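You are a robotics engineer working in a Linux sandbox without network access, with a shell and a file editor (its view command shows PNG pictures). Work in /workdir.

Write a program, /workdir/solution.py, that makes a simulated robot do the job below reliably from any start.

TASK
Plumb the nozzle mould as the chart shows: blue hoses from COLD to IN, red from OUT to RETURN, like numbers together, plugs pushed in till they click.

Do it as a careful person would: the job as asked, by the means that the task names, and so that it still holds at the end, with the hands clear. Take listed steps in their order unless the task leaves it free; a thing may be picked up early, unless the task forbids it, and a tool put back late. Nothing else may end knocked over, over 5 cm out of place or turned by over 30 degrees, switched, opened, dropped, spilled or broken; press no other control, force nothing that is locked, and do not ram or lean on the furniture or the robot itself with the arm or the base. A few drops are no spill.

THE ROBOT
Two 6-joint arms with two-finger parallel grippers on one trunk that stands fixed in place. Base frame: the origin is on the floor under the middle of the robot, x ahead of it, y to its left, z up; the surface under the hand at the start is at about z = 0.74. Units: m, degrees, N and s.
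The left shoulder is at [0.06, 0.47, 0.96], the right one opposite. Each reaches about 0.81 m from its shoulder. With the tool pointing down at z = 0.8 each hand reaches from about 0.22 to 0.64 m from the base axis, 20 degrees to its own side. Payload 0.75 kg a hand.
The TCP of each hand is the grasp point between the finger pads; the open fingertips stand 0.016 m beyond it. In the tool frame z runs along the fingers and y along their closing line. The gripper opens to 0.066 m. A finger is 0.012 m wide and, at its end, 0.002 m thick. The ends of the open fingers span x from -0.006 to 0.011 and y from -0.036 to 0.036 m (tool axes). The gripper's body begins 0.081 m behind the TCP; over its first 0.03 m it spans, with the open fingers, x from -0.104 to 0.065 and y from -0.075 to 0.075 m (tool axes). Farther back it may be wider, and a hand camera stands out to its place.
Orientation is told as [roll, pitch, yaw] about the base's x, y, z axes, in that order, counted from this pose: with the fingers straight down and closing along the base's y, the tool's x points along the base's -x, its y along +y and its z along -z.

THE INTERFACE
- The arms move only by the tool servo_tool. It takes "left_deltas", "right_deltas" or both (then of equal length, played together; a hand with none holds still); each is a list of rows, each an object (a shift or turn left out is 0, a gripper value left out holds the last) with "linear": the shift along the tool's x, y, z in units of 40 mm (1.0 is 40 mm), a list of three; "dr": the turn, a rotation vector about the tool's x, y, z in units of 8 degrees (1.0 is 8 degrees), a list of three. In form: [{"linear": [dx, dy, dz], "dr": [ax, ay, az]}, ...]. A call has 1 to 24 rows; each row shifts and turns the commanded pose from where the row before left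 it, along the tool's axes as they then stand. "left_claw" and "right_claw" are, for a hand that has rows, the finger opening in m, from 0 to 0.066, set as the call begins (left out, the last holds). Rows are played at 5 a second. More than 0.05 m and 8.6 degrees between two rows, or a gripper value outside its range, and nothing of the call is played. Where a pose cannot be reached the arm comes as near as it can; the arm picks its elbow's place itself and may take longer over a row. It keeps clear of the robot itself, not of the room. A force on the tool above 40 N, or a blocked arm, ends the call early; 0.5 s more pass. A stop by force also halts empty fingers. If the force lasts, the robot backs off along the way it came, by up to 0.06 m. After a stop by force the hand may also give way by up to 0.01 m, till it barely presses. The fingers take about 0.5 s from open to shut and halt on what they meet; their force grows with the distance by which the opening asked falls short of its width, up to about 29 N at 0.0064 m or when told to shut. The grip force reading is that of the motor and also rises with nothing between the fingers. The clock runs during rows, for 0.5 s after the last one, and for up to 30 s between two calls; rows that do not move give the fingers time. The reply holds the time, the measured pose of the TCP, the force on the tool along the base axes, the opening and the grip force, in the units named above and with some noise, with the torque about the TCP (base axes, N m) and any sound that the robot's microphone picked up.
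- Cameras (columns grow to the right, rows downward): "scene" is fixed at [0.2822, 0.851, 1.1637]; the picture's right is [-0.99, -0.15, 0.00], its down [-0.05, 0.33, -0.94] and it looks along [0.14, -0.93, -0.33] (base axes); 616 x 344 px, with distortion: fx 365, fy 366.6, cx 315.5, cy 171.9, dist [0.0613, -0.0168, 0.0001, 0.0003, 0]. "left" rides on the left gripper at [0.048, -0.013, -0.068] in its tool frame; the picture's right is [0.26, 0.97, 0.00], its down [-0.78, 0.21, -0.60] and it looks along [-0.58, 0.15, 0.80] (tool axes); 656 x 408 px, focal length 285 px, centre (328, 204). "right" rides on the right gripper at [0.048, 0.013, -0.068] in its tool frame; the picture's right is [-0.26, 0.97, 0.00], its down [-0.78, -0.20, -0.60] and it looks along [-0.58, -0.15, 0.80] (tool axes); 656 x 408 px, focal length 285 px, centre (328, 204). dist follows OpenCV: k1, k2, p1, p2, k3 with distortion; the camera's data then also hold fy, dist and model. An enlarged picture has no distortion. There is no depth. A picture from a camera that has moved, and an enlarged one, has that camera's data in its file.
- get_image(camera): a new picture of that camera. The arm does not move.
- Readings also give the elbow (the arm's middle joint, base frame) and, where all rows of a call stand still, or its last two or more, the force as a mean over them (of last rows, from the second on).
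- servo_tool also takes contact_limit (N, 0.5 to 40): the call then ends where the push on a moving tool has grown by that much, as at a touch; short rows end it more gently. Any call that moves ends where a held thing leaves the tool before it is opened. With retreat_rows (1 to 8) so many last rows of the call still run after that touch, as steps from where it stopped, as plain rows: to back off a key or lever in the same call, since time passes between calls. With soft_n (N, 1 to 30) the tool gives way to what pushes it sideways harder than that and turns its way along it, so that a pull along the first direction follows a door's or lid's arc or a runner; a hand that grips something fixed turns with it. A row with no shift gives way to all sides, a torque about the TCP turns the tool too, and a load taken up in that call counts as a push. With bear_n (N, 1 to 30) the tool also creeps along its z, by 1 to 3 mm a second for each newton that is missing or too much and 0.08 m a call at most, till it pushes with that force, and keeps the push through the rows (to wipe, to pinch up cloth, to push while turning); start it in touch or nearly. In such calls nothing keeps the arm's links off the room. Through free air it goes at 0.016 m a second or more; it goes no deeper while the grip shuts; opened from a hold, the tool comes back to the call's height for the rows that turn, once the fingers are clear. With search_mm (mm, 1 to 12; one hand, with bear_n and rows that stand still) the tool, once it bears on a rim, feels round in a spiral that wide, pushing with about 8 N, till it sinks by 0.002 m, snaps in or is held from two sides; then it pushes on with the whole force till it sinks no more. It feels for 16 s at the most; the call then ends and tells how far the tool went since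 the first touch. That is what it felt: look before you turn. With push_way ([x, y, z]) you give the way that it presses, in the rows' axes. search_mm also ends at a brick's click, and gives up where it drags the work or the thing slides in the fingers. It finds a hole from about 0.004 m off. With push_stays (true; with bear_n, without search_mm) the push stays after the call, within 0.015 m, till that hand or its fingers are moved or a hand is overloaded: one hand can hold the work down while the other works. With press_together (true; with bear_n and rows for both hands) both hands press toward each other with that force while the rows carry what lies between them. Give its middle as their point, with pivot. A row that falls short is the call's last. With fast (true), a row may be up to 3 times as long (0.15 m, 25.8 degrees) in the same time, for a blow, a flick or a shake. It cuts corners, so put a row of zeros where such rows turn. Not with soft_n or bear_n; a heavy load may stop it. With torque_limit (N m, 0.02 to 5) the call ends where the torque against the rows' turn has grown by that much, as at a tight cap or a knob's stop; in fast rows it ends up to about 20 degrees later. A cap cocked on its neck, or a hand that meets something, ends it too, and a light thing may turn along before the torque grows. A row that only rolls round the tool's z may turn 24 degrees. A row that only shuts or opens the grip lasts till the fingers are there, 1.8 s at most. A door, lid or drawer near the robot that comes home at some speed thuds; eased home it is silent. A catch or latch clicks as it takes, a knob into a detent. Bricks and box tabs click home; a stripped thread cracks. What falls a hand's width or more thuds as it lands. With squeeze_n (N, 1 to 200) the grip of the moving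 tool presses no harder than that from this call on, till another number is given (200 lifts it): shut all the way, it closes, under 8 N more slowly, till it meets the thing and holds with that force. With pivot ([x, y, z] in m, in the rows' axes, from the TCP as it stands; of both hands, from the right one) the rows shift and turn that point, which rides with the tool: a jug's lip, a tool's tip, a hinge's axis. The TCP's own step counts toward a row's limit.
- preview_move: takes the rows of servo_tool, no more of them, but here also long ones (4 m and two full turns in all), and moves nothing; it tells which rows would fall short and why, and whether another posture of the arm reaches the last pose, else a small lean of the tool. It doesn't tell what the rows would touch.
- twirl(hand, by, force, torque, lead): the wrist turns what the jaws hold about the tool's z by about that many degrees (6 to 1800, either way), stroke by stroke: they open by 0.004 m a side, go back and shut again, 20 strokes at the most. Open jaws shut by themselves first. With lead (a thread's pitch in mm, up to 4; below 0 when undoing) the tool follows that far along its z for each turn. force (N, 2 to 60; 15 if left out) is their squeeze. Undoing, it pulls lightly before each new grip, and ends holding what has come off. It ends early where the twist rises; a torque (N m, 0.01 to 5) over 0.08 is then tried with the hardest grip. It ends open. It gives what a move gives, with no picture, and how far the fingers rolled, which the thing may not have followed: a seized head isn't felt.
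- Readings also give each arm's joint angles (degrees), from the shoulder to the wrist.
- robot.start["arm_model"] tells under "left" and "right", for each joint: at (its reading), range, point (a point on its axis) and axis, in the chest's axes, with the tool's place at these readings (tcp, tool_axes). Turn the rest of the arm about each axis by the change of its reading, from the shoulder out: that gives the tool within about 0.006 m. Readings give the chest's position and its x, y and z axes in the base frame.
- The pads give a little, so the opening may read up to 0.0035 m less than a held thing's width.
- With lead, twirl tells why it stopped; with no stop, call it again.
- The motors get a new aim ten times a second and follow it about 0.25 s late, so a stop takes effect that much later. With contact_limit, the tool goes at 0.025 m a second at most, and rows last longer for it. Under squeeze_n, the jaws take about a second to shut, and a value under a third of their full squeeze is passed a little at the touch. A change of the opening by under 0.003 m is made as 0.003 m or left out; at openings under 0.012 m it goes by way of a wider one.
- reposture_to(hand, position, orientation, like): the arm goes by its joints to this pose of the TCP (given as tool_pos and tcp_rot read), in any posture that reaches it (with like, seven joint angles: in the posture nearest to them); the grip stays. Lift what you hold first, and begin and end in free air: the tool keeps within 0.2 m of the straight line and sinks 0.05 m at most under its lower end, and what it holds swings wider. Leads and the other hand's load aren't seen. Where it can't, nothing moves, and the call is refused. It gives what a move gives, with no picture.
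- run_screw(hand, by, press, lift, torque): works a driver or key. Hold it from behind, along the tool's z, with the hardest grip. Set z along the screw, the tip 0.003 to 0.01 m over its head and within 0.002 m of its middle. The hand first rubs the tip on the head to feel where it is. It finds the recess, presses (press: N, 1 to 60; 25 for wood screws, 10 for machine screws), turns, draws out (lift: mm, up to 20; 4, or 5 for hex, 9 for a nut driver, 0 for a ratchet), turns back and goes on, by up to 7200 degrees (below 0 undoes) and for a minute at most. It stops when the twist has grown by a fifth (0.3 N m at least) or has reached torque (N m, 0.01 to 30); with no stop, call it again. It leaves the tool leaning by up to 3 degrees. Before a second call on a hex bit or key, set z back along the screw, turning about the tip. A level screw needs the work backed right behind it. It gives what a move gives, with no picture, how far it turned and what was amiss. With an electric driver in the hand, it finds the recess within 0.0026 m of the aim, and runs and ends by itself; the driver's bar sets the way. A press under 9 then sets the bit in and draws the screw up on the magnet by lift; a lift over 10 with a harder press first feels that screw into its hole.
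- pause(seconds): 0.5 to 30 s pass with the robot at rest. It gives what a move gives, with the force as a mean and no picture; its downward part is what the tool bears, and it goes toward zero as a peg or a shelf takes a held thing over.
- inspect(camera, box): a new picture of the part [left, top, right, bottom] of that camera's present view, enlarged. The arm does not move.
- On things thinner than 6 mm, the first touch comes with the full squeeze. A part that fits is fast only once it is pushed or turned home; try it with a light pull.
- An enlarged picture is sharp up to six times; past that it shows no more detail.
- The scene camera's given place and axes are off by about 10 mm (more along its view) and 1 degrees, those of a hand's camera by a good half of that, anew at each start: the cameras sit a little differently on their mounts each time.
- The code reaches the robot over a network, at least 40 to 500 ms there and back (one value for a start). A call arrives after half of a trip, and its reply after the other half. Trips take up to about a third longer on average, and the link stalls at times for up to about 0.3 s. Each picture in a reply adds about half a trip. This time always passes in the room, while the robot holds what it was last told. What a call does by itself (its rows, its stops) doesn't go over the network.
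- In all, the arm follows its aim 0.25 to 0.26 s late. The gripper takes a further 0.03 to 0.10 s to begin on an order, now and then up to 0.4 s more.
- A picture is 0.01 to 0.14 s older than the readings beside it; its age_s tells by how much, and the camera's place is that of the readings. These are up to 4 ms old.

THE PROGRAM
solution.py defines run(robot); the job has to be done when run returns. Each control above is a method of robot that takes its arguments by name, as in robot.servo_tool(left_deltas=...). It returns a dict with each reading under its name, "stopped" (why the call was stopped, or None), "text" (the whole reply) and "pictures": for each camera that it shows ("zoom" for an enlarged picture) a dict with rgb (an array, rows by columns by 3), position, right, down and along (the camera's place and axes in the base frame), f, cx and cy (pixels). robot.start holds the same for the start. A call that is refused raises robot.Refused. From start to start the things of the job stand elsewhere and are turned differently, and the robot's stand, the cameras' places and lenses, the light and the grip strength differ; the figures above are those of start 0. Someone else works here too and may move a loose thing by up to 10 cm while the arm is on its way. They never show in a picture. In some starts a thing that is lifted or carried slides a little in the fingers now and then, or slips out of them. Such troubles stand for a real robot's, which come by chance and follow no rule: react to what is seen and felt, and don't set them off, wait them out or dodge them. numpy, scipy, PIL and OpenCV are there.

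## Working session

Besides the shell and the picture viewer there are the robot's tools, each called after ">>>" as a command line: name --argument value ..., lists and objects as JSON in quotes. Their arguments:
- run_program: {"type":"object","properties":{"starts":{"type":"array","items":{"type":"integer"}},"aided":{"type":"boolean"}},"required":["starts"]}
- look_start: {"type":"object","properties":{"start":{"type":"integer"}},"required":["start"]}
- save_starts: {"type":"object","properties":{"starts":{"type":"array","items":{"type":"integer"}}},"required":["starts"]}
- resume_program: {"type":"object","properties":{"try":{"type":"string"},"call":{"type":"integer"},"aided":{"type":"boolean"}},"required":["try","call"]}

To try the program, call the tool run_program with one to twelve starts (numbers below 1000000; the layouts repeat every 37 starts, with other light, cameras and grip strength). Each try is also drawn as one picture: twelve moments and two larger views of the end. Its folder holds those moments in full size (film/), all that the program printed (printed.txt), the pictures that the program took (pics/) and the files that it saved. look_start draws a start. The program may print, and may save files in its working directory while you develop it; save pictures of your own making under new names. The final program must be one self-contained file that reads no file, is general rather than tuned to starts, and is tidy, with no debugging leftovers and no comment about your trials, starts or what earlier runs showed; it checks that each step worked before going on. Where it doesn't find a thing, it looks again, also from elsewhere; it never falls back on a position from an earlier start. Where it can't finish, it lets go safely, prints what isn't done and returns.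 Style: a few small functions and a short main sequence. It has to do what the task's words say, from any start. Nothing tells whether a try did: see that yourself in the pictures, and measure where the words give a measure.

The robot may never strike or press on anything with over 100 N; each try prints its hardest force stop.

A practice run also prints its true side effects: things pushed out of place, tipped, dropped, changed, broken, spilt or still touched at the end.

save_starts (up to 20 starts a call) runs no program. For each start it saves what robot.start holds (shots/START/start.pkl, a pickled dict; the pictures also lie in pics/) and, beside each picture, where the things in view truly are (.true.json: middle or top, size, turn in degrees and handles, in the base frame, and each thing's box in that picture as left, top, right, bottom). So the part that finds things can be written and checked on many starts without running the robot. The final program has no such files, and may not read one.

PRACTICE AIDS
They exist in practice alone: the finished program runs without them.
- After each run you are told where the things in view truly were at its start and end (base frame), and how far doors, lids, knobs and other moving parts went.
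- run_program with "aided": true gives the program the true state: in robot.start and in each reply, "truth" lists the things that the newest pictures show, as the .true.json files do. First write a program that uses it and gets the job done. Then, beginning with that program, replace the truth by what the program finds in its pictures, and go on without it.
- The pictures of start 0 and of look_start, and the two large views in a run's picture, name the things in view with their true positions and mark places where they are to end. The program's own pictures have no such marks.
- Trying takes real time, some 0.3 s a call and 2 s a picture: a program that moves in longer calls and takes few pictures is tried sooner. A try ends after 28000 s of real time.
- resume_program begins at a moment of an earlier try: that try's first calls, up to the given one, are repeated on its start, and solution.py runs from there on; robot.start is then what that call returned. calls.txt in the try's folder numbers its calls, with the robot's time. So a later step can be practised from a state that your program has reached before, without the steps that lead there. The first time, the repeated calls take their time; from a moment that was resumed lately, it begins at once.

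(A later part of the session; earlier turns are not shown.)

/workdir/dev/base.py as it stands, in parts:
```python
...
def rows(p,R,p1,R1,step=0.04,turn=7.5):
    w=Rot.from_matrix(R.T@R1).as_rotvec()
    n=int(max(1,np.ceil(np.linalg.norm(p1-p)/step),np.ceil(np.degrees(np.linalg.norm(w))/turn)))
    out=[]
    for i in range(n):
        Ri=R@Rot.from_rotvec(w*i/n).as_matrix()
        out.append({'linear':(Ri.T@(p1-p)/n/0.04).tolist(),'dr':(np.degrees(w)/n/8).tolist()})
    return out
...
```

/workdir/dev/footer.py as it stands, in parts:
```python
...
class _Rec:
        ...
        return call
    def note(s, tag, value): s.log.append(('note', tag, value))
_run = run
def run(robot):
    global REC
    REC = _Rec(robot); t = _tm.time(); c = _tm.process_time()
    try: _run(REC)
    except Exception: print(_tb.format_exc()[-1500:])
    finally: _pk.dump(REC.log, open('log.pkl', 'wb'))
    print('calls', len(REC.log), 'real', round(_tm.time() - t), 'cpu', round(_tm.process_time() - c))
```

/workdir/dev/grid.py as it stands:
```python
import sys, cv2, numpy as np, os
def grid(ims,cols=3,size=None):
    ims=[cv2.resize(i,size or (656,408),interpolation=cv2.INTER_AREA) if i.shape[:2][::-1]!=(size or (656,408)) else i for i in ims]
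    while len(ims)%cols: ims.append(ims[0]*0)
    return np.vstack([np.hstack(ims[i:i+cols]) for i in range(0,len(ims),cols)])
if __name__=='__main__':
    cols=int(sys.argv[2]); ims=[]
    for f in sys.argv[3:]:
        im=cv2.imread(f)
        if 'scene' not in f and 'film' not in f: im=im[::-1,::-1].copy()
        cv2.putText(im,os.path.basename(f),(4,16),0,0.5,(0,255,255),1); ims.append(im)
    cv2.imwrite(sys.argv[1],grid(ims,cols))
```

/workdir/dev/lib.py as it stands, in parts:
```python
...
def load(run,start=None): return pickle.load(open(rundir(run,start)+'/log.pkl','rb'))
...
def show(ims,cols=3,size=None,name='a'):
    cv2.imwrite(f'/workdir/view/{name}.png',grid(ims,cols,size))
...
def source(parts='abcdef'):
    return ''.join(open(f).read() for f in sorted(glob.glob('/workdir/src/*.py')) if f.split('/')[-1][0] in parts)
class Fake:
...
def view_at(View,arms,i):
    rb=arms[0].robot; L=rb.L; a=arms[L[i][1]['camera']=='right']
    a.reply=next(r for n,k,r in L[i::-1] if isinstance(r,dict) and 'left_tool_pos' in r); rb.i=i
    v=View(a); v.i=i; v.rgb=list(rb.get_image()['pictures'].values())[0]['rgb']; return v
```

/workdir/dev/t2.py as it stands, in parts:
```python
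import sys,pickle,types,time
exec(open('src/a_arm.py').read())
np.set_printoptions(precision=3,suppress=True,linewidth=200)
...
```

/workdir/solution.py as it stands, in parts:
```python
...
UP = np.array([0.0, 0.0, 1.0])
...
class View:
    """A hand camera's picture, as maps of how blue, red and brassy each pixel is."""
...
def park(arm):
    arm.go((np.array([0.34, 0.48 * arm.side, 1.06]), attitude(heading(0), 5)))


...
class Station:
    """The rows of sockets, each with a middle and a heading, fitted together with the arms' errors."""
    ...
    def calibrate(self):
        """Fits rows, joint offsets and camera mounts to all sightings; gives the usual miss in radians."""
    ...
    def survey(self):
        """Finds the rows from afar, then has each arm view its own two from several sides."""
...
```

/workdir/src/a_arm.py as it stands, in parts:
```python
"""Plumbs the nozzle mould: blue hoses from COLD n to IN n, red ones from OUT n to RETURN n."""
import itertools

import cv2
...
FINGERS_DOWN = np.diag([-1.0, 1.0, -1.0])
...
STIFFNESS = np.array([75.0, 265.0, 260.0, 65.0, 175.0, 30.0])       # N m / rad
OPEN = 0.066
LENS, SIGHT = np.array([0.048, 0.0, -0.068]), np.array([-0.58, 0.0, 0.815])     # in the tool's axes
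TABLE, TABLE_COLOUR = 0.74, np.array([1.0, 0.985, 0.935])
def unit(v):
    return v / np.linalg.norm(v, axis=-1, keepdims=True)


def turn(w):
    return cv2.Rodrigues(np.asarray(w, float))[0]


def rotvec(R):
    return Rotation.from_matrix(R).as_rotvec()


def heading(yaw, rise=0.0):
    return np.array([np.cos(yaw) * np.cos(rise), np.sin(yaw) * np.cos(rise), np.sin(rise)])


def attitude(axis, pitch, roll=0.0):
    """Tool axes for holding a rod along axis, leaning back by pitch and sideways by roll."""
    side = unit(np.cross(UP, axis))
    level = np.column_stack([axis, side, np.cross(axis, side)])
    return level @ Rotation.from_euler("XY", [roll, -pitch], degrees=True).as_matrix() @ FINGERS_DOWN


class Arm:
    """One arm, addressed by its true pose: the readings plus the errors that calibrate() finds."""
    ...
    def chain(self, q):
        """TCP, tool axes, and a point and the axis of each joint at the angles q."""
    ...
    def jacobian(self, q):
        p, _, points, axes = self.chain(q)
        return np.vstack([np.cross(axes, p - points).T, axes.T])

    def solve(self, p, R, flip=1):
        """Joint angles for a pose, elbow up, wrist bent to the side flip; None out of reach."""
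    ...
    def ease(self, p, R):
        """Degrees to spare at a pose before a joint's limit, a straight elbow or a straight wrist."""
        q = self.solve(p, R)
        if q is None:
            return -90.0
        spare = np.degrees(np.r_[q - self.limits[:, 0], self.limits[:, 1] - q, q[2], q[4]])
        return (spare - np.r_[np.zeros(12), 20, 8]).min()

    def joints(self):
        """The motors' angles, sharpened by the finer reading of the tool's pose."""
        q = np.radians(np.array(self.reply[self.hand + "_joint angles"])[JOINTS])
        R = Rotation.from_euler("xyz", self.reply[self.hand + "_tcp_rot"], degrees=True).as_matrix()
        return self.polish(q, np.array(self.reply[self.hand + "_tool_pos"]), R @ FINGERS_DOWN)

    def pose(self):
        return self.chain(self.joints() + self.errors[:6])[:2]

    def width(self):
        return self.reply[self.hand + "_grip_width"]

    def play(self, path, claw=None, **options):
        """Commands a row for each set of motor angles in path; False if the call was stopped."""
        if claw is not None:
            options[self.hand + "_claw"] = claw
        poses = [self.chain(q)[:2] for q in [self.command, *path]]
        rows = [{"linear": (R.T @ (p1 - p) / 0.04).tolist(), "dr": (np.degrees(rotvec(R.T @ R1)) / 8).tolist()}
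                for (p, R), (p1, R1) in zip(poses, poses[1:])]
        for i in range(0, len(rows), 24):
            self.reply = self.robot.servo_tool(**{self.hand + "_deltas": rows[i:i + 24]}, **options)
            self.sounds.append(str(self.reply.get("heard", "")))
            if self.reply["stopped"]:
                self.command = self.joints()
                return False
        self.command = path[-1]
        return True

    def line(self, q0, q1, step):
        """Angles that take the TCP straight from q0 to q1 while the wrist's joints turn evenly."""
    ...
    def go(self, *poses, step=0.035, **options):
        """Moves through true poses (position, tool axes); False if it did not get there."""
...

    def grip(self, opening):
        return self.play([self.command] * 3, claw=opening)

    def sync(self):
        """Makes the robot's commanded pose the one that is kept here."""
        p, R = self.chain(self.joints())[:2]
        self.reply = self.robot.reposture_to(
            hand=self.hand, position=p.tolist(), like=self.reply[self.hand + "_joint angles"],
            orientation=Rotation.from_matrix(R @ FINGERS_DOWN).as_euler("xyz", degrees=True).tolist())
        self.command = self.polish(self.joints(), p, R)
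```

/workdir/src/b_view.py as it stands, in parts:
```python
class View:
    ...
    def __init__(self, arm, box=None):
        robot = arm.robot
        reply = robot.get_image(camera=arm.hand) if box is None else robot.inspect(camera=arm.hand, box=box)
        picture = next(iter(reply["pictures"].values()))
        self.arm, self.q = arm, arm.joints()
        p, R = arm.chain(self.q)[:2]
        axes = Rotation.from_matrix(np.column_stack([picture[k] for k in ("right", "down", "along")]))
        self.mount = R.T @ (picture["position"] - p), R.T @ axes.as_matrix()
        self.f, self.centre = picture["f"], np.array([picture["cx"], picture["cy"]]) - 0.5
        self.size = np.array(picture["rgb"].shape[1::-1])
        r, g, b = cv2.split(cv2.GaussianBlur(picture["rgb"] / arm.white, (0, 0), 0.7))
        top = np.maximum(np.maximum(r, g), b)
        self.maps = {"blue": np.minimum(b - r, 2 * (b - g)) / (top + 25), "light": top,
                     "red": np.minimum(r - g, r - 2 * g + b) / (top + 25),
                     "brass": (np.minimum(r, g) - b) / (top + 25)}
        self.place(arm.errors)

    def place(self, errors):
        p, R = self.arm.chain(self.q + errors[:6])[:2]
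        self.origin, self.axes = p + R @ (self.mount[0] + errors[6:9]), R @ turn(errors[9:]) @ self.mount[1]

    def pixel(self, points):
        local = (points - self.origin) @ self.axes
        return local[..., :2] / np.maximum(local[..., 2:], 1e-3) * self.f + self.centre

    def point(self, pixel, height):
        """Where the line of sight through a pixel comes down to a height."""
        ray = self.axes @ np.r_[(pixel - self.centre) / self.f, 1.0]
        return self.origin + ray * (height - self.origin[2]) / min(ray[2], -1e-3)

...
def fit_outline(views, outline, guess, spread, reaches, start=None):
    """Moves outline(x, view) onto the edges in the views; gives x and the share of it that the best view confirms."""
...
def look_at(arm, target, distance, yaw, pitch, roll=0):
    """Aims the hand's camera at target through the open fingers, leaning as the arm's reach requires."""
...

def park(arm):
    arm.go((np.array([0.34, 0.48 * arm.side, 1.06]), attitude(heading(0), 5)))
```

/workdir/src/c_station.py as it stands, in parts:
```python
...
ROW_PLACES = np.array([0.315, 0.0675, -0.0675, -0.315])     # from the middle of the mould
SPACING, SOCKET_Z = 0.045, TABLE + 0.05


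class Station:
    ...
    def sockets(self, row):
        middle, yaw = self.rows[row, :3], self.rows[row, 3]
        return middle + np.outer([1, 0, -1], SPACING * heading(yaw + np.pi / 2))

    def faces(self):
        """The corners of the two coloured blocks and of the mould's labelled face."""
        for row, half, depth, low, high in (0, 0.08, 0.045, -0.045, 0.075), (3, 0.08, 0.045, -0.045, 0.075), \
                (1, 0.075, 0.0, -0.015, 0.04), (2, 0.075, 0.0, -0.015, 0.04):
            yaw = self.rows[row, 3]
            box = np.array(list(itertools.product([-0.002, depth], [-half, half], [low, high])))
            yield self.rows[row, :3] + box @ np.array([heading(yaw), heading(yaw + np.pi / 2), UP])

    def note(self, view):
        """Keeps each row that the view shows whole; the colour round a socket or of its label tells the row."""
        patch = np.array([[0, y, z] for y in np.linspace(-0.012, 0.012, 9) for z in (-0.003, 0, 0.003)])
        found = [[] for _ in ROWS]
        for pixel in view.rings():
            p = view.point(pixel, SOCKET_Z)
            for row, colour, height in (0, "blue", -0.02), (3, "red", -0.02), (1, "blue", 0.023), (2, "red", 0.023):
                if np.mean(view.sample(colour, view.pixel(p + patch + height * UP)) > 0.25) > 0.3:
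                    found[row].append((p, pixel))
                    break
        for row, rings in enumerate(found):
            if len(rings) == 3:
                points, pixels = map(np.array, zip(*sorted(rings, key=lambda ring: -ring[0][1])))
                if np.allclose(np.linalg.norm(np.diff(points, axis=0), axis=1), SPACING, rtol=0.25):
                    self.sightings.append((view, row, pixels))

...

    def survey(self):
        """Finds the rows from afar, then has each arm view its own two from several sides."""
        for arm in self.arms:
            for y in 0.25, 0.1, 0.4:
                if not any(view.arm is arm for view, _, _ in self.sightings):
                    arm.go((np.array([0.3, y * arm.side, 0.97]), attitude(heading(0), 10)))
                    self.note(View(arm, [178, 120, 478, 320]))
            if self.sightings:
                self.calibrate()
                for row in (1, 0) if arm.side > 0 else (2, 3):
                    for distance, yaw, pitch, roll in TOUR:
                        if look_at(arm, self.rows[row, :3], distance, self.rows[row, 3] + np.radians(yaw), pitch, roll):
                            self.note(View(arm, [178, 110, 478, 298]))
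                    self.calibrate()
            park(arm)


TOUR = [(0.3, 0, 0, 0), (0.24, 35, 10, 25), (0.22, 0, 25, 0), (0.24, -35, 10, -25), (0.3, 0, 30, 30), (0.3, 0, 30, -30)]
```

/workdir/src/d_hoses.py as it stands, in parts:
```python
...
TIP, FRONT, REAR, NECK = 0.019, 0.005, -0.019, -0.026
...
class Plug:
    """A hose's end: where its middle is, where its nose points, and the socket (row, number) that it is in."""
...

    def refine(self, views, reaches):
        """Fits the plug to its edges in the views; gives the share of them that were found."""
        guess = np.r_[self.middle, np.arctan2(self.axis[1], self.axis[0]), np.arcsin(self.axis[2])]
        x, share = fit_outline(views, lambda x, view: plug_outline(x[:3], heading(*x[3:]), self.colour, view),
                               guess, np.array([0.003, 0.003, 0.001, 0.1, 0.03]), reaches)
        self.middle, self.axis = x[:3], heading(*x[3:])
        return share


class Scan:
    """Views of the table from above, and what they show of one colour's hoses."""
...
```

View /workdir/view/a.png

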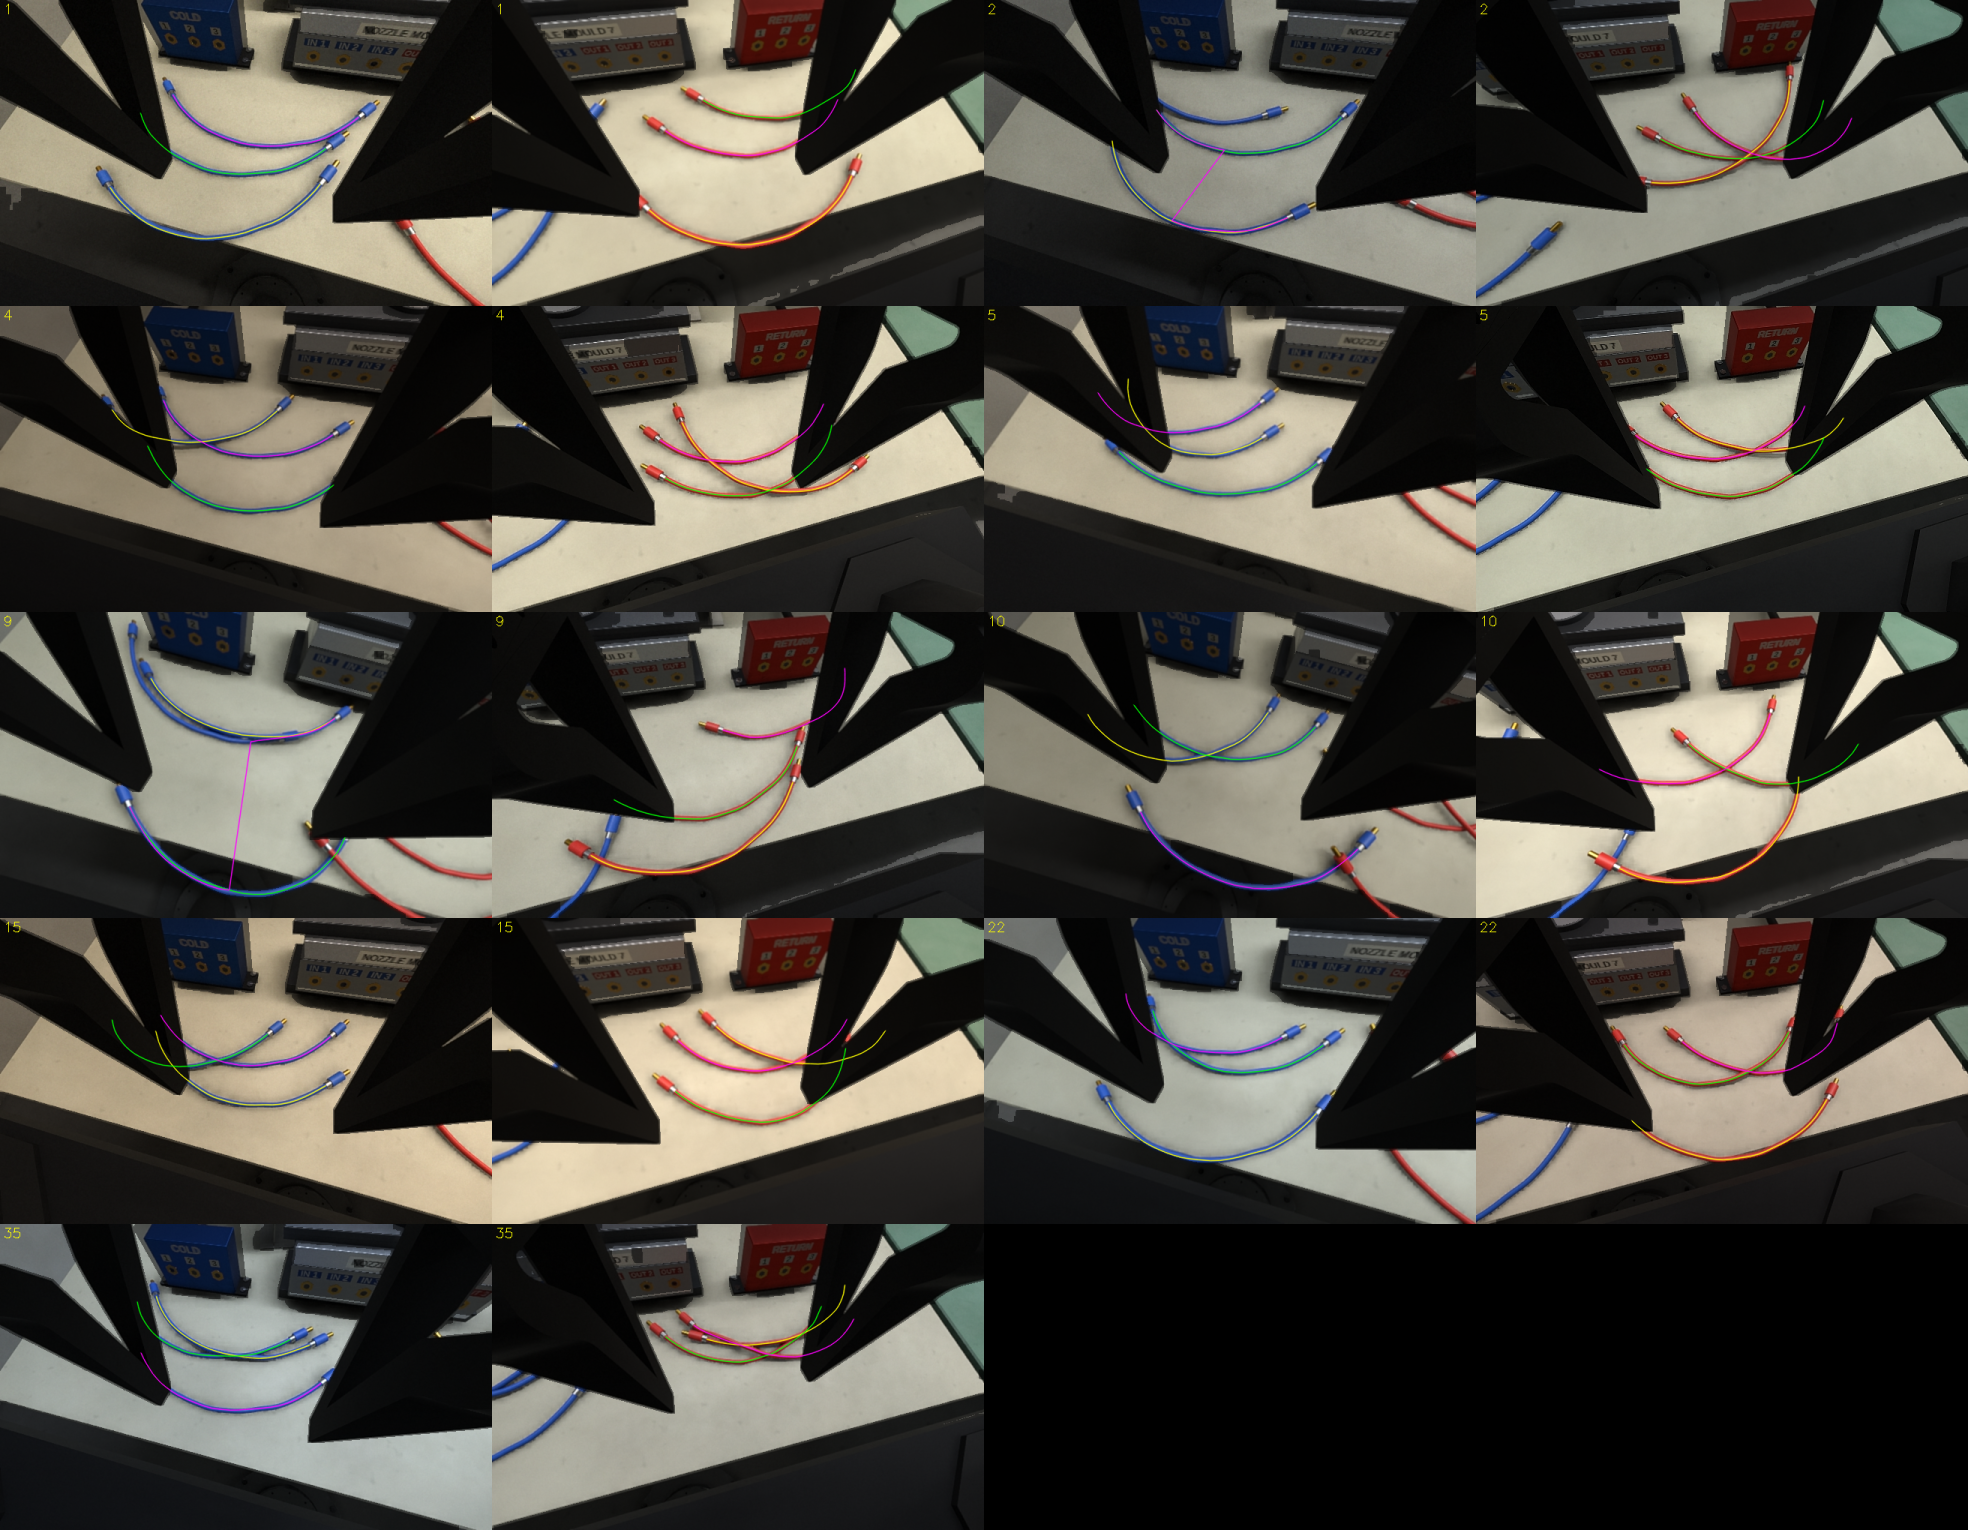

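```bash
cd /workdir; python3 - <<'E'
s=open('src/a_arm.py').read()
old=s[s.index('        poses = [self.chain(q)[:2] for q in [self.command, *path]]'):s.index('        for i in range(0, len(rows), 24)')]
new='''        rows, (p, R) = [], self.chain(self.command)[:2]
        for p1, R1 in (self.chain(q)[:2] for q in path):
            shift, twist = (p1 - p) / 0.04, rotvec(R.T @ R1)
            parts = int(max(np.linalg.norm(shift), np.linalg.norm(twist) / 0.14)) + 1
            for _ in range(parts):
                rows.append({"linear": (R.T @ shift / parts).tolist(), "dr": (np.degrees(twist) / 8 / parts).tolist()})
                R = R @ turn(twist / parts)
            p = p1
'''
s=s.replace(old,new)
open('src/a_arm.py','w').write(s)
E
cat > dev/sv3.py <<'E'
def run(robot):
    arms = [Arm(robot, h) for h in ("left", "right")]
    for a in arms: a.sync()
    for a in arms: park(a)
    S = Station(arms); S.survey(); S.calibrate()
    REC.note('cal',(S.rows,[a.errors for a in arms]))
    l,r=arms
    R=attitude(heading(np.pi/2),54); p=np.array([.36,-.16,.99]); print(r.ease(p,R)); print(r.go((p,R)))
    for yaw in (0,-90):
        l.go((np.array([.36,.16,.93]),attitude(heading(np.radians(yaw)),0)))
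        for w in (.066,.022):
            l.grip(w); View(r,[208,104,448,304])
    park(l); park(r)
E
cat src/[a-d]_*.py dev/sv3.py dev/footer.py > solution.py
```

```text
(no output)
```

>>> run_program --starts '[0]'

```text
start 0: the program ran to its end; ended at 149 s after 71 calls; force stops 0; side effects: none; picture: runs/015_start0/film.png
truly, at the start (base frame, m): blue hose middle [0.428, 0.173, 0.748]; blue hose plug middle [0.467, 0.358, 0.748], turned -41.0 degrees; blue hose plug middle [0.512, 0.002, 0.748], turned -129.0 degrees; blue hose middle [0.341, 0.155, 0.745]; blue hose plug middle [0.404, 0.332, 0.748], turned -48.0 degrees; blue hose plug middle [0.41, -0.019, 0.748], turned -130.0 degrees; blue hose middle [0.436, 0.157, 0.745]; blue hose plug middle [0.509, 0.33, 0.748], turned -50.0 degrees; blue hose plug middle [0.496, -0.019, 0.748], turned -131.0 degrees; red hose middle [0.246, -0.261, 0.743]; red hose plug middle [0.296, -0.081, 0.748], turned -44.0 degrees; red hose plug middle [0.327, -0.43, 0.748], turned -126.0 degrees; red hose middle [0.441, -0.351, 0.745]; red hose plug middle [0.489, -0.17, 0.748], turned -43.0 degrees; red hose plug middle [0.525, -0.519, 0.748], turned -124.0 degrees; red hose middle [0.385, -0.277, 0.747]
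truly, at the end (base frame, m): blue hose middle [0.428, 0.173, 0.748]; blue hose plug middle [0.467, 0.358, 0.748], turned -41.0 degrees; blue hose plug middle [0.512, 0.002, 0.748], turned -129.0 degrees; blue hose middle [0.341, 0.155, 0.745]; blue hose plug middle [0.404, 0.332, 0.748], turned -48.0 degrees; blue hose plug middle [0.41, -0.019, 0.748], turned -130.0 degrees; blue hose middle [0.436, 0.157, 0.745]; blue hose plug middle [0.509, 0.33, 0.748], turned -50.0 degrees; blue hose plug middle [0.496, -0.019, 0.748], turned -131.0 degrees; red hose middle [0.246, -0.261, 0.743]; red hose plug middle [0.296, -0.081, 0.748], turned -44.0 degrees; red hose plug middle [0.327, -0.43, 0.748], turned -126.0 degrees; red hose middle [0.441, -0.351, 0.745]; red hose plug middle [0.489, -0.17, 0.748], turned -43.0 degrees; red hose plug middle [0.525, -0.519, 0.748], turned -124.0 degrees; red hose middle [0.385, -0.277, 0.747]
44.86243624609789
True
calls 73 real 54 cpu 5
```

```bash
cd /workdir/dev; cat > t7.py <<'E'
from lib import *
exec(source())
L=load(15); rb=Fake(L); arms=[Arm(rb,h) for h in('left','right')]; S=Station(arms)
rows,errs=[r for n,k,r in L if n=='note'][0]; S.rows=rows
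for a,e in zip(arms,errs): a.errors=e
I=[i for i,(n,k,r) in enumerate(L) if n=='inspect']; ims=[]
def ortho(v,o,e1,e2,u0,u1,w0,w1,k=3):
    u,w=np.meshgrid(np.arange(u0*k,u1*k)/k/1e3,np.arange(w1*k,w0*k,-1)/k/1e3)
    uv=v.pixel(o+u[...,None]*e1+w[...,None]*e2).astype(np.float32); im=cv2.remap(v.rgb,uv[...,0],uv[...,1],1)
    im=(255*(im/255.)**0.6).astype(np.uint8)[...,::-1].copy()
    for a in range(u0,u1,20): cv2.line(im,((a-u0)*k,0),((a-u0)*k,999),(0,200,0),1); cv2.putText(im,str(a),((a-u0)*k,12),0,0.4,(0,0,255))
    for a in range(w0,w1,20): cv2.line(im,(0,(w1-a)*k),(999,(w1-a)*k),(0,200,0),1); cv2.putText(im,str(a),(0,(w1-a)*k),0,0.4,(0,0,255))
    return im
for j,i in enumerate(I[-4:]):
    v=view_at(View,arms,i); arms[0].reply=arms[1].reply; p,R=arms[0].pose()
    ims.append(ortho(v,p,-R[:,0] if j<2 else R[:,1],-R[:,2],-120,120,-20,140))
V=[view_at(View,arms,i) for i in I[:-4]]
for row in (0,1):
    o=S.rows[row,:3]; v=min([v for v in V if v.arm is arms[0]],key=lambda v:np.linalg.norm(v.pixel(o)-v.centre)+300*np.linalg.norm(unit(o-v.origin)-heading(0)))
    ims.append(ortho(v,o,-heading(np.pi/2),UP,-120,120,-60,100))
show(ims,2,(720,480))
E
python3 t7.py
```

```text
(no output)
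```

View /workdir/view/a.png

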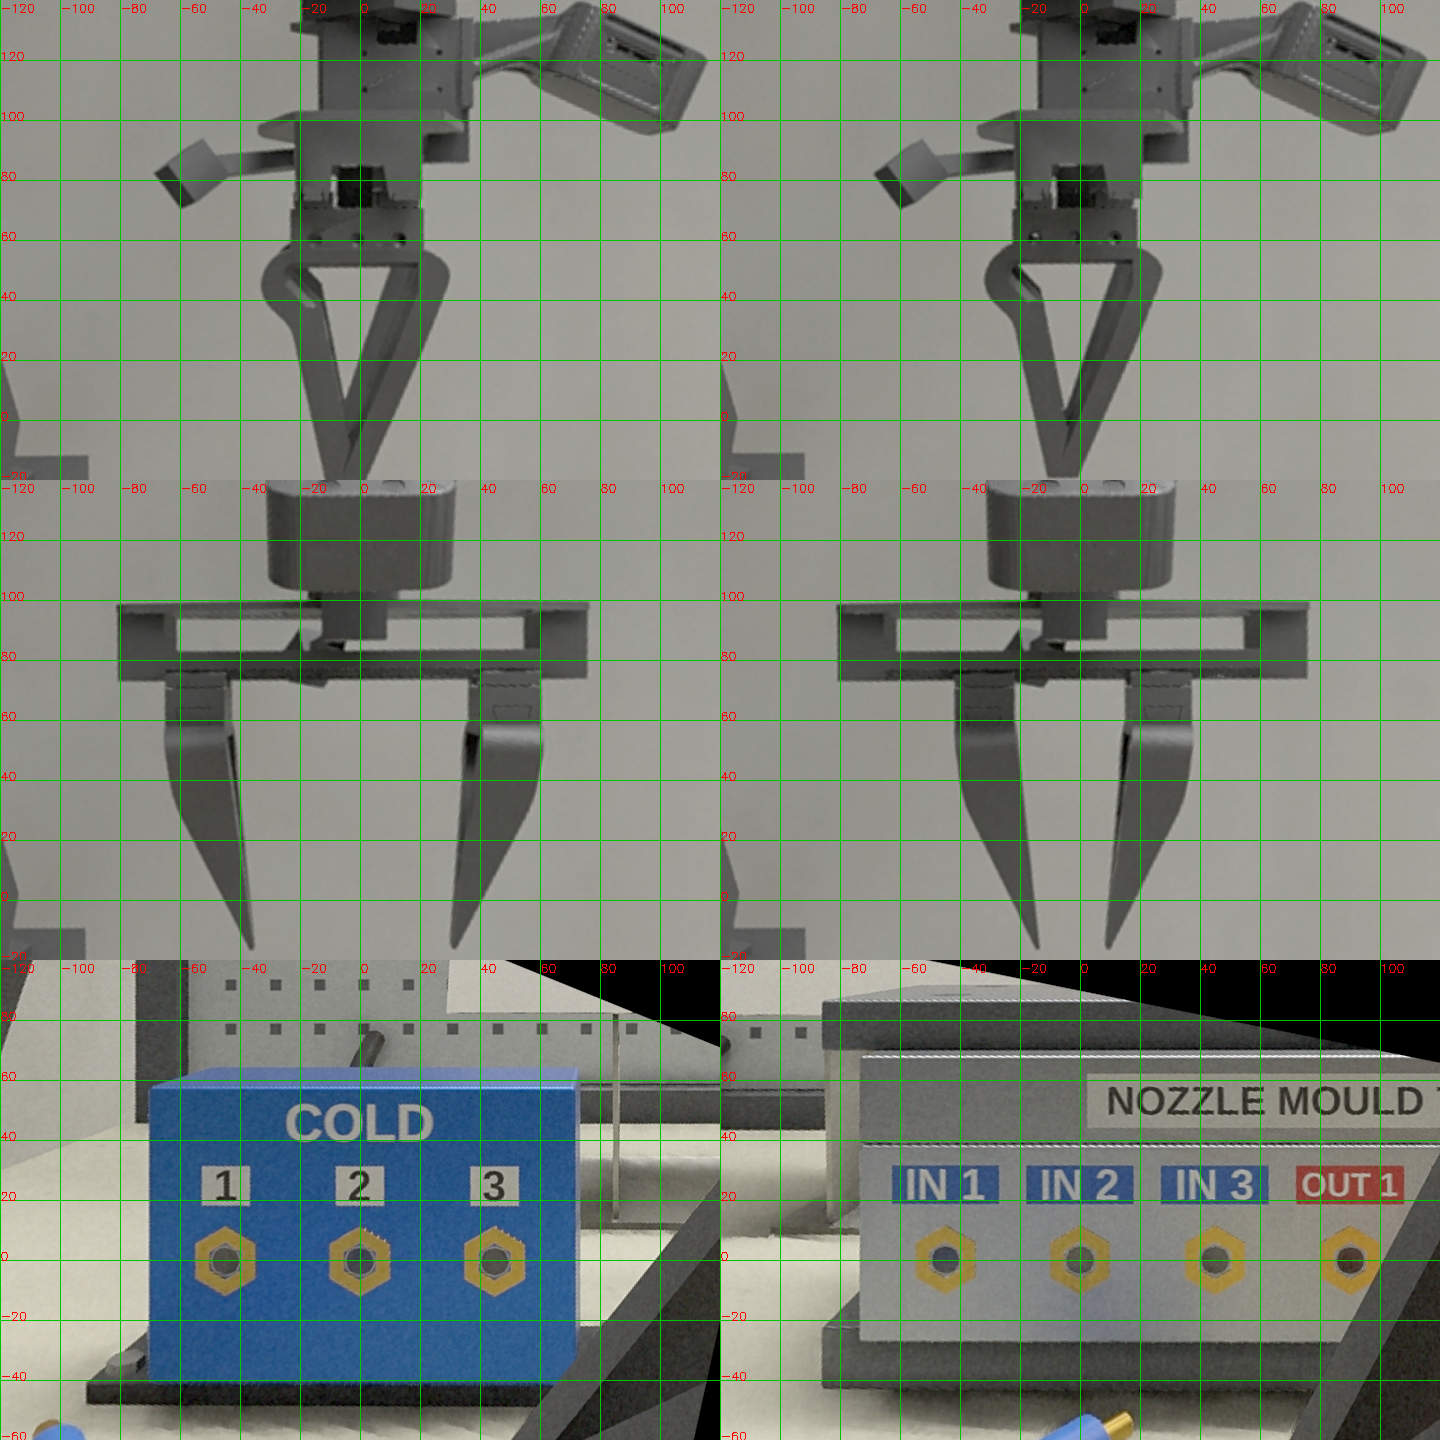

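```bash
cd /workdir; python3 - <<'E'
s=open('src/a_arm.py').read()
s=s.replace('''OPEN = 0.066
''','''SLACK = np.radians([0.7, 1.0, 0.6, 0.6, 0.4, 0.7])                  # how far friction lets each joint trail
OPEN, AJAR = 0.066, 0.022
''')
s=s.replace('''    def grip(self''','''    def aim(self, p, R):
        return self.solve(p, R) - self.errors[:6]

    def glide(self, p, R, way, lag=None):
        """Backs off and slides up to a pose along way, so that each joint trails by an amount that repeats.

        Takes the lag that the last glide gave, and gives a better one."""
        goal = self.aim(p, R)
        rates = np.linalg.solve(self.jacobian(goal), np.r_[way, 0, 0, 0])
        if lag is None:
            self.drag = np.sign(rates) * SLACK
            lag = self.drag
        behind = goal + lag - 0.012 * rates - 2.2 * self.drag
        self.play(self.line(self.command, behind, 0.02) + [behind] + list(np.linspace(behind, goal + lag, 6)[1:]))
        return lag + goal - self.joints()

    def slide(self, p, R, lag, step=0.004, **options):
        """Goes on from a glide, along the same way."""
        return self.play(self.line(self.command, self.aim(p, R) + lag, step), **options)

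    def grip(self''')
open('src/a_arm.py','w').write(s)
s=open('src/c_station.py').read()
old=s[s.index('    def faces(self)'):s.index('    def note(self')]
new='''    def frame(self, row):
        yaw = self.rows[row, 3]
        return np.array([heading(yaw), heading(yaw + np.pi / 2), UP])

    def faces(self):
        """The corners of the coloured parts: the two blocks and the mould's labelled face."""
        for row in range(4):
            box = BLOCK if row in (0, 3) else [(0, 0.001), (-0.07, 0.07), (-0.015, 0.035)]
            yield self.rows[row, :3] + np.array(list(itertools.product(*box))) @ self.frame(row)

    def clearance(self, points):
        """How far the nearest of some points is from the blocks and the mould."""
        gaps = []
        for row in range(4):
            local = (points - self.rows[row, :3]) @ self.frame(row).T
            for box in np.array([BLOCK, FLANGE] if row in (0, 3) else [MOULD, MOULD_TOP]):
                gaps.append(np.maximum(box[:, 0] - local, local - box[:, 1]).max(1).min())
        return min(gaps)

    def refine(self, view, socket):
        """Where a close view puts a socket, and the share of its hexagon's edge that was found."""
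        row, number = socket
        angles = np.radians(np.arange(7) * 60)
        corners = HEXAGON * np.column_stack([0 * angles, np.sin(angles), np.cos(angles)]) @ self.frame(row)
        sides = [("brass", a + share * (b - a), a + b, b - a) for a, b in zip(corners, corners[1:]) for share in (0.25, 0.5, 0.75)]
        names, points, outward, tangents = map(np.array, zip(*sides))
        return fit_outline([view], lambda x, view: (names, x + points, unit(outward), unit(tangents)),
                           self.sockets(row)[number], np.array([0.0007, 0.002, 0.002]), (0.003, 0.001))

'''
s=s.replace(old,new)
s=s.replace('''SPACING, SOCKET_Z = 0.045, TABLE + 0.05
''','''SPACING, SOCKET_Z, HEXAGON = 0.045, TABLE + 0.05, 0.0115
# Boxes round a row's middle: inwards, to the left and upwards.
BLOCK, FLANGE = [(0, 0.045), (-0.073, 0.073), (-0.05, 0.06)], [(-0.004, 0.05), (-0.093, 0.093), (-0.05, -0.034)]
MOULD, MOULD_TOP = [(0, 0.13), (-0.087, 0.087), (-0.05, 0.07)], [(-0.015, 0.13), (-0.087, 0.087), (0.07, 0.095)]
TOUR = [(0.3, 0, 0, 0), (0.26, 35, 10, 25), (0.25, 0, 25, 0), (0.26, -35, 10, -25), (0.3, 0, 30, 30), (0.3, 0, 30, -30)]
''')
s=s[:s.index('\n\nTOUR = [(0.3, 0, 0, 0), (0.24')]
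old=s[s.index('    def survey(self)'):]
new='''    def survey(self):
        """Finds the rows from afar, then has each arm view its own two from several sides."""
        for y, arm in itertools.product((0.2, 0.32, 0.08, 0.44), self.arms):
            if not self.sightings:
                arm.go((np.array([0.28, y * arm.side, 1.0]), attitude(heading(0), 10)))
                self.note(View(arm, [128, 80, 528, 330]))
                park(arm)
        if not self.sightings:
            return False
        for arm, rows in zip(self.arms, [(0, 1), (3, 2)]):
            for row in rows:
                self.calibrate()
                for distance, yaw, pitch, roll in TOUR:
                    if look_at(arm, self.rows[row, :3], distance, self.rows[row, 3] + np.radians(yaw), pitch, roll):
                        self.note(View(arm, [168, 104, 488, 303]))
            park(arm)
        return self.calibrate() < 0.002
'''
s=s.replace(old,new)
open('src/c_station.py','w').write(s)
s=open('src/b_view.py').read()
s=s.replace("return self.origin + ray * (height - self.origin[2]) / min(ray[2], -1e-3)","return self.origin + ray * (height - self.origin[2]) / min(ray[2], -1e-3)")
s=s.replace('''def park(arm):''','''def zoom(arm, target, width=240):
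    """An enlarged view round the place where the hand's camera should see target."""
    whole = copy.copy(arm.whole)
    whole.q = arm.joints()
    whole.place(arm.errors)
    half = whole.size * width / whole.size[0] / 2
    middle = np.clip(whole.pixel(target), half, whole.size - half)
    return View(arm, np.r_[middle - half, middle + half].round().astype(int).tolist())


def park(arm):''')
s=s.replace('''        self.place(arm.errors)

    def place''','''        self.place(arm.errors)
        if box is None:
            arm.whole = self

    def place''')
open('src/b_view.py','w').write(s)
s=open('src/a_arm.py').read()
s=s.replace("import itertools\n","import copy\nimport itertools\n")
open('src/a_arm.py','w').write(s)
s=open('src/d_hoses.py').read()
s=s.replace('''    def refine(self, views, reaches):''','''    def refine(self, views, reaches, spread=(0.003, 0.003, 0.001, 0.1, 0.03)):''').replace("guess, np.array([0.003, 0.003, 0.001, 0.1, 0.03]), reaches)","guess, np.array(spread), reaches)")
open('src/d_hoses.py','w').write(s)
E
cat > src/e_hand.py <<'E'


# Points on the hand with its fingers ajar, in the tool's axes; the first four are the fingertips.
HAND = np.array([(x, sign * y, z) for x, y, z in [
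    (0, 13, 16), (10, 13, 16), (-7, 21, 0), (14, 21, 0), (-16, 30, -20), (-16, 13, -20), (20, 30, -20), (-28, 37, -48),
    (-28, 15, -48), (32, 37, -45), (-22, 76, -74), (-22, 50, -74), (-22, 20, -74), (22, 76, -74), (0, 76, -74),
    (-33, 76, -100), (-33, 30, -100), (-100, 31, -95), (-113, 31, -120), (-62, 31, -112), (60, 22, -70)]
    for sign in (1, -1)]) / 1000
GRIP_POINT, GRIP_AT = np.array([0, 0, 0.0105]), -0.009      # this point of the tool goes to this place on a plug
CARRY_Z = TABLE + 0.095


def holding(middle, axis, pitch, roll):
    """The tool's pose for holding a plug, with the fingertips no lower than the table."""
    R = attitude(axis, pitch, roll)
    p = middle + GRIP_AT * axis - R @ GRIP_POINT
    return p + R[:, 2] / R[2, 2] * max(0, TABLE - (p + HAND[:4] @ R.T)[:, 2].min()), R


def strain(arm, station, p, R):
    """Zero for an easy pose with room to spare, 100 or more for one that will not do."""
    ease, room = arm.ease(p, R), station.clearance(p + HAND @ R.T)
    return max(0, 20 - ease) + 3000 * max(0, 0.008 - room) + 100 * (ease < 3 or room < 0.002)


def choose_hold(station, plug, socket):
    """The strain, arm, pitch and the two rolls that suit both the plug where it lies and the socket."""
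    axis = station.frame(socket[0])[0]
    seat = station.sockets(socket[0])[socket[1]] - FRONT * axis
    options = []
    for arm, pitch in itertools.product(station.arms, (20, 25, 30, 35)):
        take = min((strain(arm, station, *holding(plug.middle, plug.axis, pitch, roll)) + abs(roll), roll)
                   for roll in (0, -7, 7, -14, 14))
        put = min((strain(arm, station, *holding(seat, axis, pitch, roll)) + abs(roll) / 2, roll)
                  for roll in (0, -12, 12, -24, 24))
        options.append((take[0] + put[0] + abs(pitch - 24) / 3, arm, pitch, take[1], put[1]))
    return min(options, key=lambda option: option[0])


def holds_plug(arm):
    return abs(arm.width() - 0.015) < 0.0025


def pick(arm, plug, pitch, roll):
    """Takes a plug off the table; gives its middle and axis in the tool's axes, or None."""
    p, R = holding(plug.middle, plug.axis, pitch, roll)
    if not arm.go((p + 0.1 * UP, R), claw=AJAR):
        return None
    lag = arm.glide(p + 0.05 * UP, R, -UP)
    before = plug.middle
    share = plug.refine([zoom(arm, plug.middle)], (0.005, 0.002, 0.001), (0.003, 0.003, 0.002, 0.1, 0.05))
    note('hover', share, (plug.middle - before) * 1e3, plug.middle, plug.axis)
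    if share < 0.45 or np.linalg.norm(plug.middle - before) > 0.009:
        return None
    p, R = holding(plug.middle, plug.axis, pitch, roll)
    for _ in range(3):
        lag = arm.glide(p + 0.022 * UP, R, -UP, lag)
        note('  glide', (arm.pose()[0] - p - 0.022 * UP) * 1e3, np.degrees(lag))
        if np.linalg.norm(arm.pose()[0] - p - 0.022 * UP) < 0.0015:
            break
    arm.slide(p, R, lag)
    note('  down', (arm.pose()[0] - p) * 1e3)
    arm.grip(0.0)
    p, R = arm.pose()
    note('  grip', arm.width(), arm.reply[arm.hand + '_gripper_force'])
    if not holds_plug(arm):
        return None
    return R.T @ (plug.middle - p) * [1, 0, 1], unit(R.T @ plug.axis * [1, 0, 1])


def presenting(held, tip, axis, roll):
    """The tool's pose that puts the held plug's tip at a place and its axis along axis."""
    middle, own = held
    R = attitude(axis, 0, roll) @ attitude(own * [-1, 1, -1], 0).T @ FINGERS_DOWN.T.T
    R = attitude(axis, 0, roll) @ FINGERS_DOWN @ (FINGERS_DOWN @ attitude(own * [-1, 1, -1], 0) @ FINGERS_DOWN).T
    return tip - R @ (middle + TIP * own), R


def tip_of(arm, held):
    p, R = arm.pose()
    return p + R @ (held[0] + TIP * held[1])


def carry(arm, station, held, socket, roll):
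    """Lifts the held plug over the other hoses and brings it in front of a socket."""
    axis, place = station.frame(socket[0])[0], station.sockets(socket[0])[socket[1]]
    p, R = arm.pose()
    high = p - max(0, (p - place) @ axis + 0.07) * axis
    high[2] = CARRY_Z
    goal, turned = presenting(held, place - 0.045 * axis, axis, roll)
    return arm.go((p + 0.025 * UP, R), (high, R), (np.r_[goal[:2], CARRY_Z], turned), step=0.02) and holds_plug(arm)


def line_up(arm, station, plug, held, socket, roll):
    """Looks at the held plug and the socket together; gives the hold as it is now and the socket's place."""
    axis, place = station.frame(socket[0])[0], station.sockets(socket[0])[socket[1]]
    p, R = presenting(held, place - 0.024 * axis - 0.004 * UP, axis, roll)
    lag = arm.glide(p - 0.004 * arm.side * R[:, 1], R, axis)
    p, R = arm.pose()
    view = zoom(arm, place - 0.04 * axis)
    plug.middle, plug.axis = p + R @ held[0], R @ held[1]
    share = plug.refine([view], (0.004, 0.002, 0.001), (0.002, 0.002, 0.0015, 0.03, 0.08))
    seen, socket_share = station.refine(view, socket)
    now = R.T @ (plug.middle - p), R.T @ plug.axis
    note('line', round(share, 2), (now[0] - held[0]) * 1e3, np.degrees(now[1] - held[1]), round(socket_share, 2), (seen - place) * 1e3)
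    return now, seen if socket_share > 0.4 else place, lag


def enter(arm, held, place, axis, roll, lag):
    """Brings the tip before the hole until it arrives true, then slides it in; True if it went in."""
    for _ in range(6):
        lag = arm.glide(*presenting(held, place - 0.005 * axis, axis, roll), axis, lag)
        off = tip_of(arm, held) - place
        note('  glide', off * 1e3, np.degrees(lag))
        if np.linalg.norm(np.cross(off, axis)) < 0.0006:
            break
    arm.slide(*presenting(held, place + 0.006 * axis, axis, roll), lag, step=0.002)
    note('  enter', (tip_of(arm, held) - place) * 1e3, arm.reply[arm.hand + '_ft_force'])
    if (tip_of(arm, held) - place) @ axis < 0.003:
        return False
    arm.slide(*presenting(held, place + 0.010 * axis, axis, roll), lag, step=0.002)
    return True


def click(arm, held, place, axis):
    """Pushes straight along the socket, harder step by step, till the plug is heard to snap in."""
    q = arm.joints()
    lever = tip_of(arm, held) - arm.pose()[0]
    give = arm.jacobian(q).T @ np.r_[axis, np.cross(lever, axis)] / STIFFNESS
    arm.sounds.clear()
    for force in 20, 25, 29, 33, 37:
        went = arm.play(list(np.linspace(arm.command, q + force * give, 4)[1:]))
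        note('  push', force, (tip_of(arm, held) - place) * 1e3, arm.reply[arm.hand + '_ft_force'], arm.sounds[-1], arm.reply['stopped'])
        if "snap" in "".join(arm.sounds) or not went:
            break
    return "snap" in "".join(arm.sounds)


def let_go(arm):
    """Takes the load off the arm, opens the fingers and draws them up."""
    arm.play([arm.joints()] * 2)
    arm.grip(AJAR + 0.002)
    p, R = arm.pose()
    arm.go((p - 0.04 * R[:, 2], R), (p - 0.08 * R[:, 2] + 0.04 * UP, R), step=0.015)


def insert(arm, station, plug, held, socket, roll):
    axis = station.frame(socket[0])[0]
    for _ in range(4):
        held, place, lag = line_up(arm, station, plug, held, socket, roll)
        if enter(arm, held, place, axis, roll, lag):
            return click(arm, held, place, axis)
    return False
E
python3 - <<'E'
s=open('/workdir/src/e_hand.py').read()
old=s[s.index("    R = attitude(axis, 0, roll) @ attitude(own"):s.index("    return tip - R @")]
new="    R = attitude(axis, 0, roll) @ attitude(FINGERS_DOWN @ own, 0).T @ FINGERS_DOWN\n"
s=s.replace(old,new)
open('/workdir/src/e_hand.py','w').write(s)
E
cat > src/f_job.py <<'E'


# For each colour: the mould's row, the block's row, and the order in which the mould's sockets are filled.
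CIRCUITS = {"blue": (1, 0, (0, 1, 2)), "red": (2, 3, (2, 1, 0))}


def scan(station, colour):
    """Views one colour's side of the table from above."""
    arm = station.arms[colour == "red"]
    park(station.arms[colour != "red"])
    ahead, left, _ = station.frame(1)
    views, middle = [], station.rows[1:3, :3].mean(0) - 0.15 * ahead - 0.045 * UP
    arm.grip(OPEN)
    for aside in 0.0, 0.15, 0.3, 0.45:
        if look_at(arm, middle + aside * arm.side * left, 0.36, station.rows[1, 3], -10):
            views.append(View(arm))
    return Scan(views, colour, station)


def pairings(ends, links):
    """All ways to pair ends up, with their costs; an end may stay single."""
    if not ends:
        yield 0.0, []
        return
    first, rest = ends[0], ends[1:]
    for cost, pairs in pairings(rest, links):
        yield cost + 60, pairs
    for other in rest:
        if links[first, other][0] < 120:
            for cost, pairs in pairings([end for end in rest if end != other], links):
                yield cost + links[first, other][0], [(first, other), *pairs]


def next_moves(station, colour, filled):
    """The loose plugs that can go in now, each with its socket, best first."""
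    inner, outer, order = CIRCUITS[colour]
    seen = scan(station, colour)
    plugs = seen.plugs()
    for number in order:
        if (inner, number) in filled and (outer, number) not in filled:
            axis = station.frame(inner)[0]
            plugs.append(Plug(colour, station.sockets(inner)[number] - FRONT * axis, axis, (inner, number)))
    links = seen.links(plugs)
    ranked = sorted(pairings(list(range(len(plugs))), links), key=lambda pairing: pairing[0])
    note('scan', len(plugs), [(round(cost), pairs) for cost, pairs in ranked[:2]])
    free = [number for number in order if (inner, number) not in filled]
    moves = []
    for i, j in ranked[0][1]:
        a, b = plugs[i], plugs[j]
        if b.socket and not a.socket:
            moves.append((10 - order.index(b.socket[1]), a, (outer, b.socket[1])))
        elif not b.socket and free:
            a = min(a, b, key=lambda plug: (plug.middle - station.rows[outer, :3]) @ (station.rows[outer, :3] - station.rows[inner, :3]))
            moves.append((-a.middle[0], a, (inner, free[0])))
    return [move[1:] for move in sorted(moves, key=lambda move: move[0])]


def plumb(station, colour, filled):
    for _ in range(9):
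        if sum(row in CIRCUITS[colour][:2] for row, _ in filled) == 6:
            return
        for plug, socket in next_moves(station, colour, filled):
            cost, arm, pitch, take_roll, put_roll = choose_hold(station, plug, socket)
            note('MOVE', plug.middle, socket, round(cost), arm.hand, pitch, take_roll, put_roll)
            if cost < 100:
                park(station.arms[arm is station.arms[0]])
                held = pick(arm, plug, pitch, take_roll)
                if held and carry(arm, station, held, socket, put_roll) and insert(arm, station, plug, held, socket, put_roll):
                    filled.add(socket)
                let_go(arm)
                break


def run(robot):
    arms = [Arm(robot, hand) for hand in ("left", "right")]
    for arm in arms:
        arm.sync()
    for arm in arms:
        park(arm)
        View(arm)
    station, filled = Station(arms), set()
    if station.survey():
        note('cal', station.rows, [arm.errors for arm in arms])
        for colour in CIRCUITS:
            plumb(station, colour, filled)
    for arm in arms:
        park(arm)
    print("filled", len(filled))
E
python3 - <<'E'
s=open('/workdir/src/b_view.py').read()
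s=s.replace('''    arm.go((np.array([0.34, 0.48 * arm.side, 1.06]), attitude(heading(0), 5)))''','''    rest = np.array([0.34, 0.48 * arm.side, 1.06])
    if np.linalg.norm(arm.pose()[0] - rest) > 0.03:
        arm.go((rest, attitude(heading(0), 5)))''')
open('/workdir/src/b_view.py','w').write(s)
s=open('/workdir/dev/footer.py').read()
s=s.replace('''    def note(s, tag, value): s.log.append(('note', tag, value))
''','''def note(tag, *values):
    REC.log.append(('note', tag, values))
    with np.printoptions(precision=3 if tag == 'MOVE' else 1): _notes.write(' '.join([str(len(REC.log) - 1), tag, *map(str, values)]) + '\\n'); _notes.flush()
''').replace("global REC\n","global REC, _notes\n    _notes = open('notes.txt', 'w')\n")
open('/workdir/dev/footer.py','w').write(s)
E
cat > dev/build.sh <<'E'
cd /workdir; cat src/[a-f]_*.py dev/footer.py > solution.py; python3 -m pyflakes solution.py 2>/dev/null; python3 -c "import ast;ast.parse(open('solution.py').read())"
E
sh dev/build.sh; cd dev; python3 - <<'E'
from lib import *
exec(source())
ax=heading(0.3); R=attitude(heading(1.,0.1),27,9); own=R.T@heading(1.,0.1)
p,R2=presenting((np.zeros(3),own),np.zeros(3),ax,12); print(R2@own,ax,R2-attitude(ax,27,12))
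E
```

```text
[0.9553 0.2955 0.    ] [0.9553 0.2955 0.    ] [[-0. -0.  0.]
 [-0.  0.  0.]
 [-0. -0. -0.]]
```

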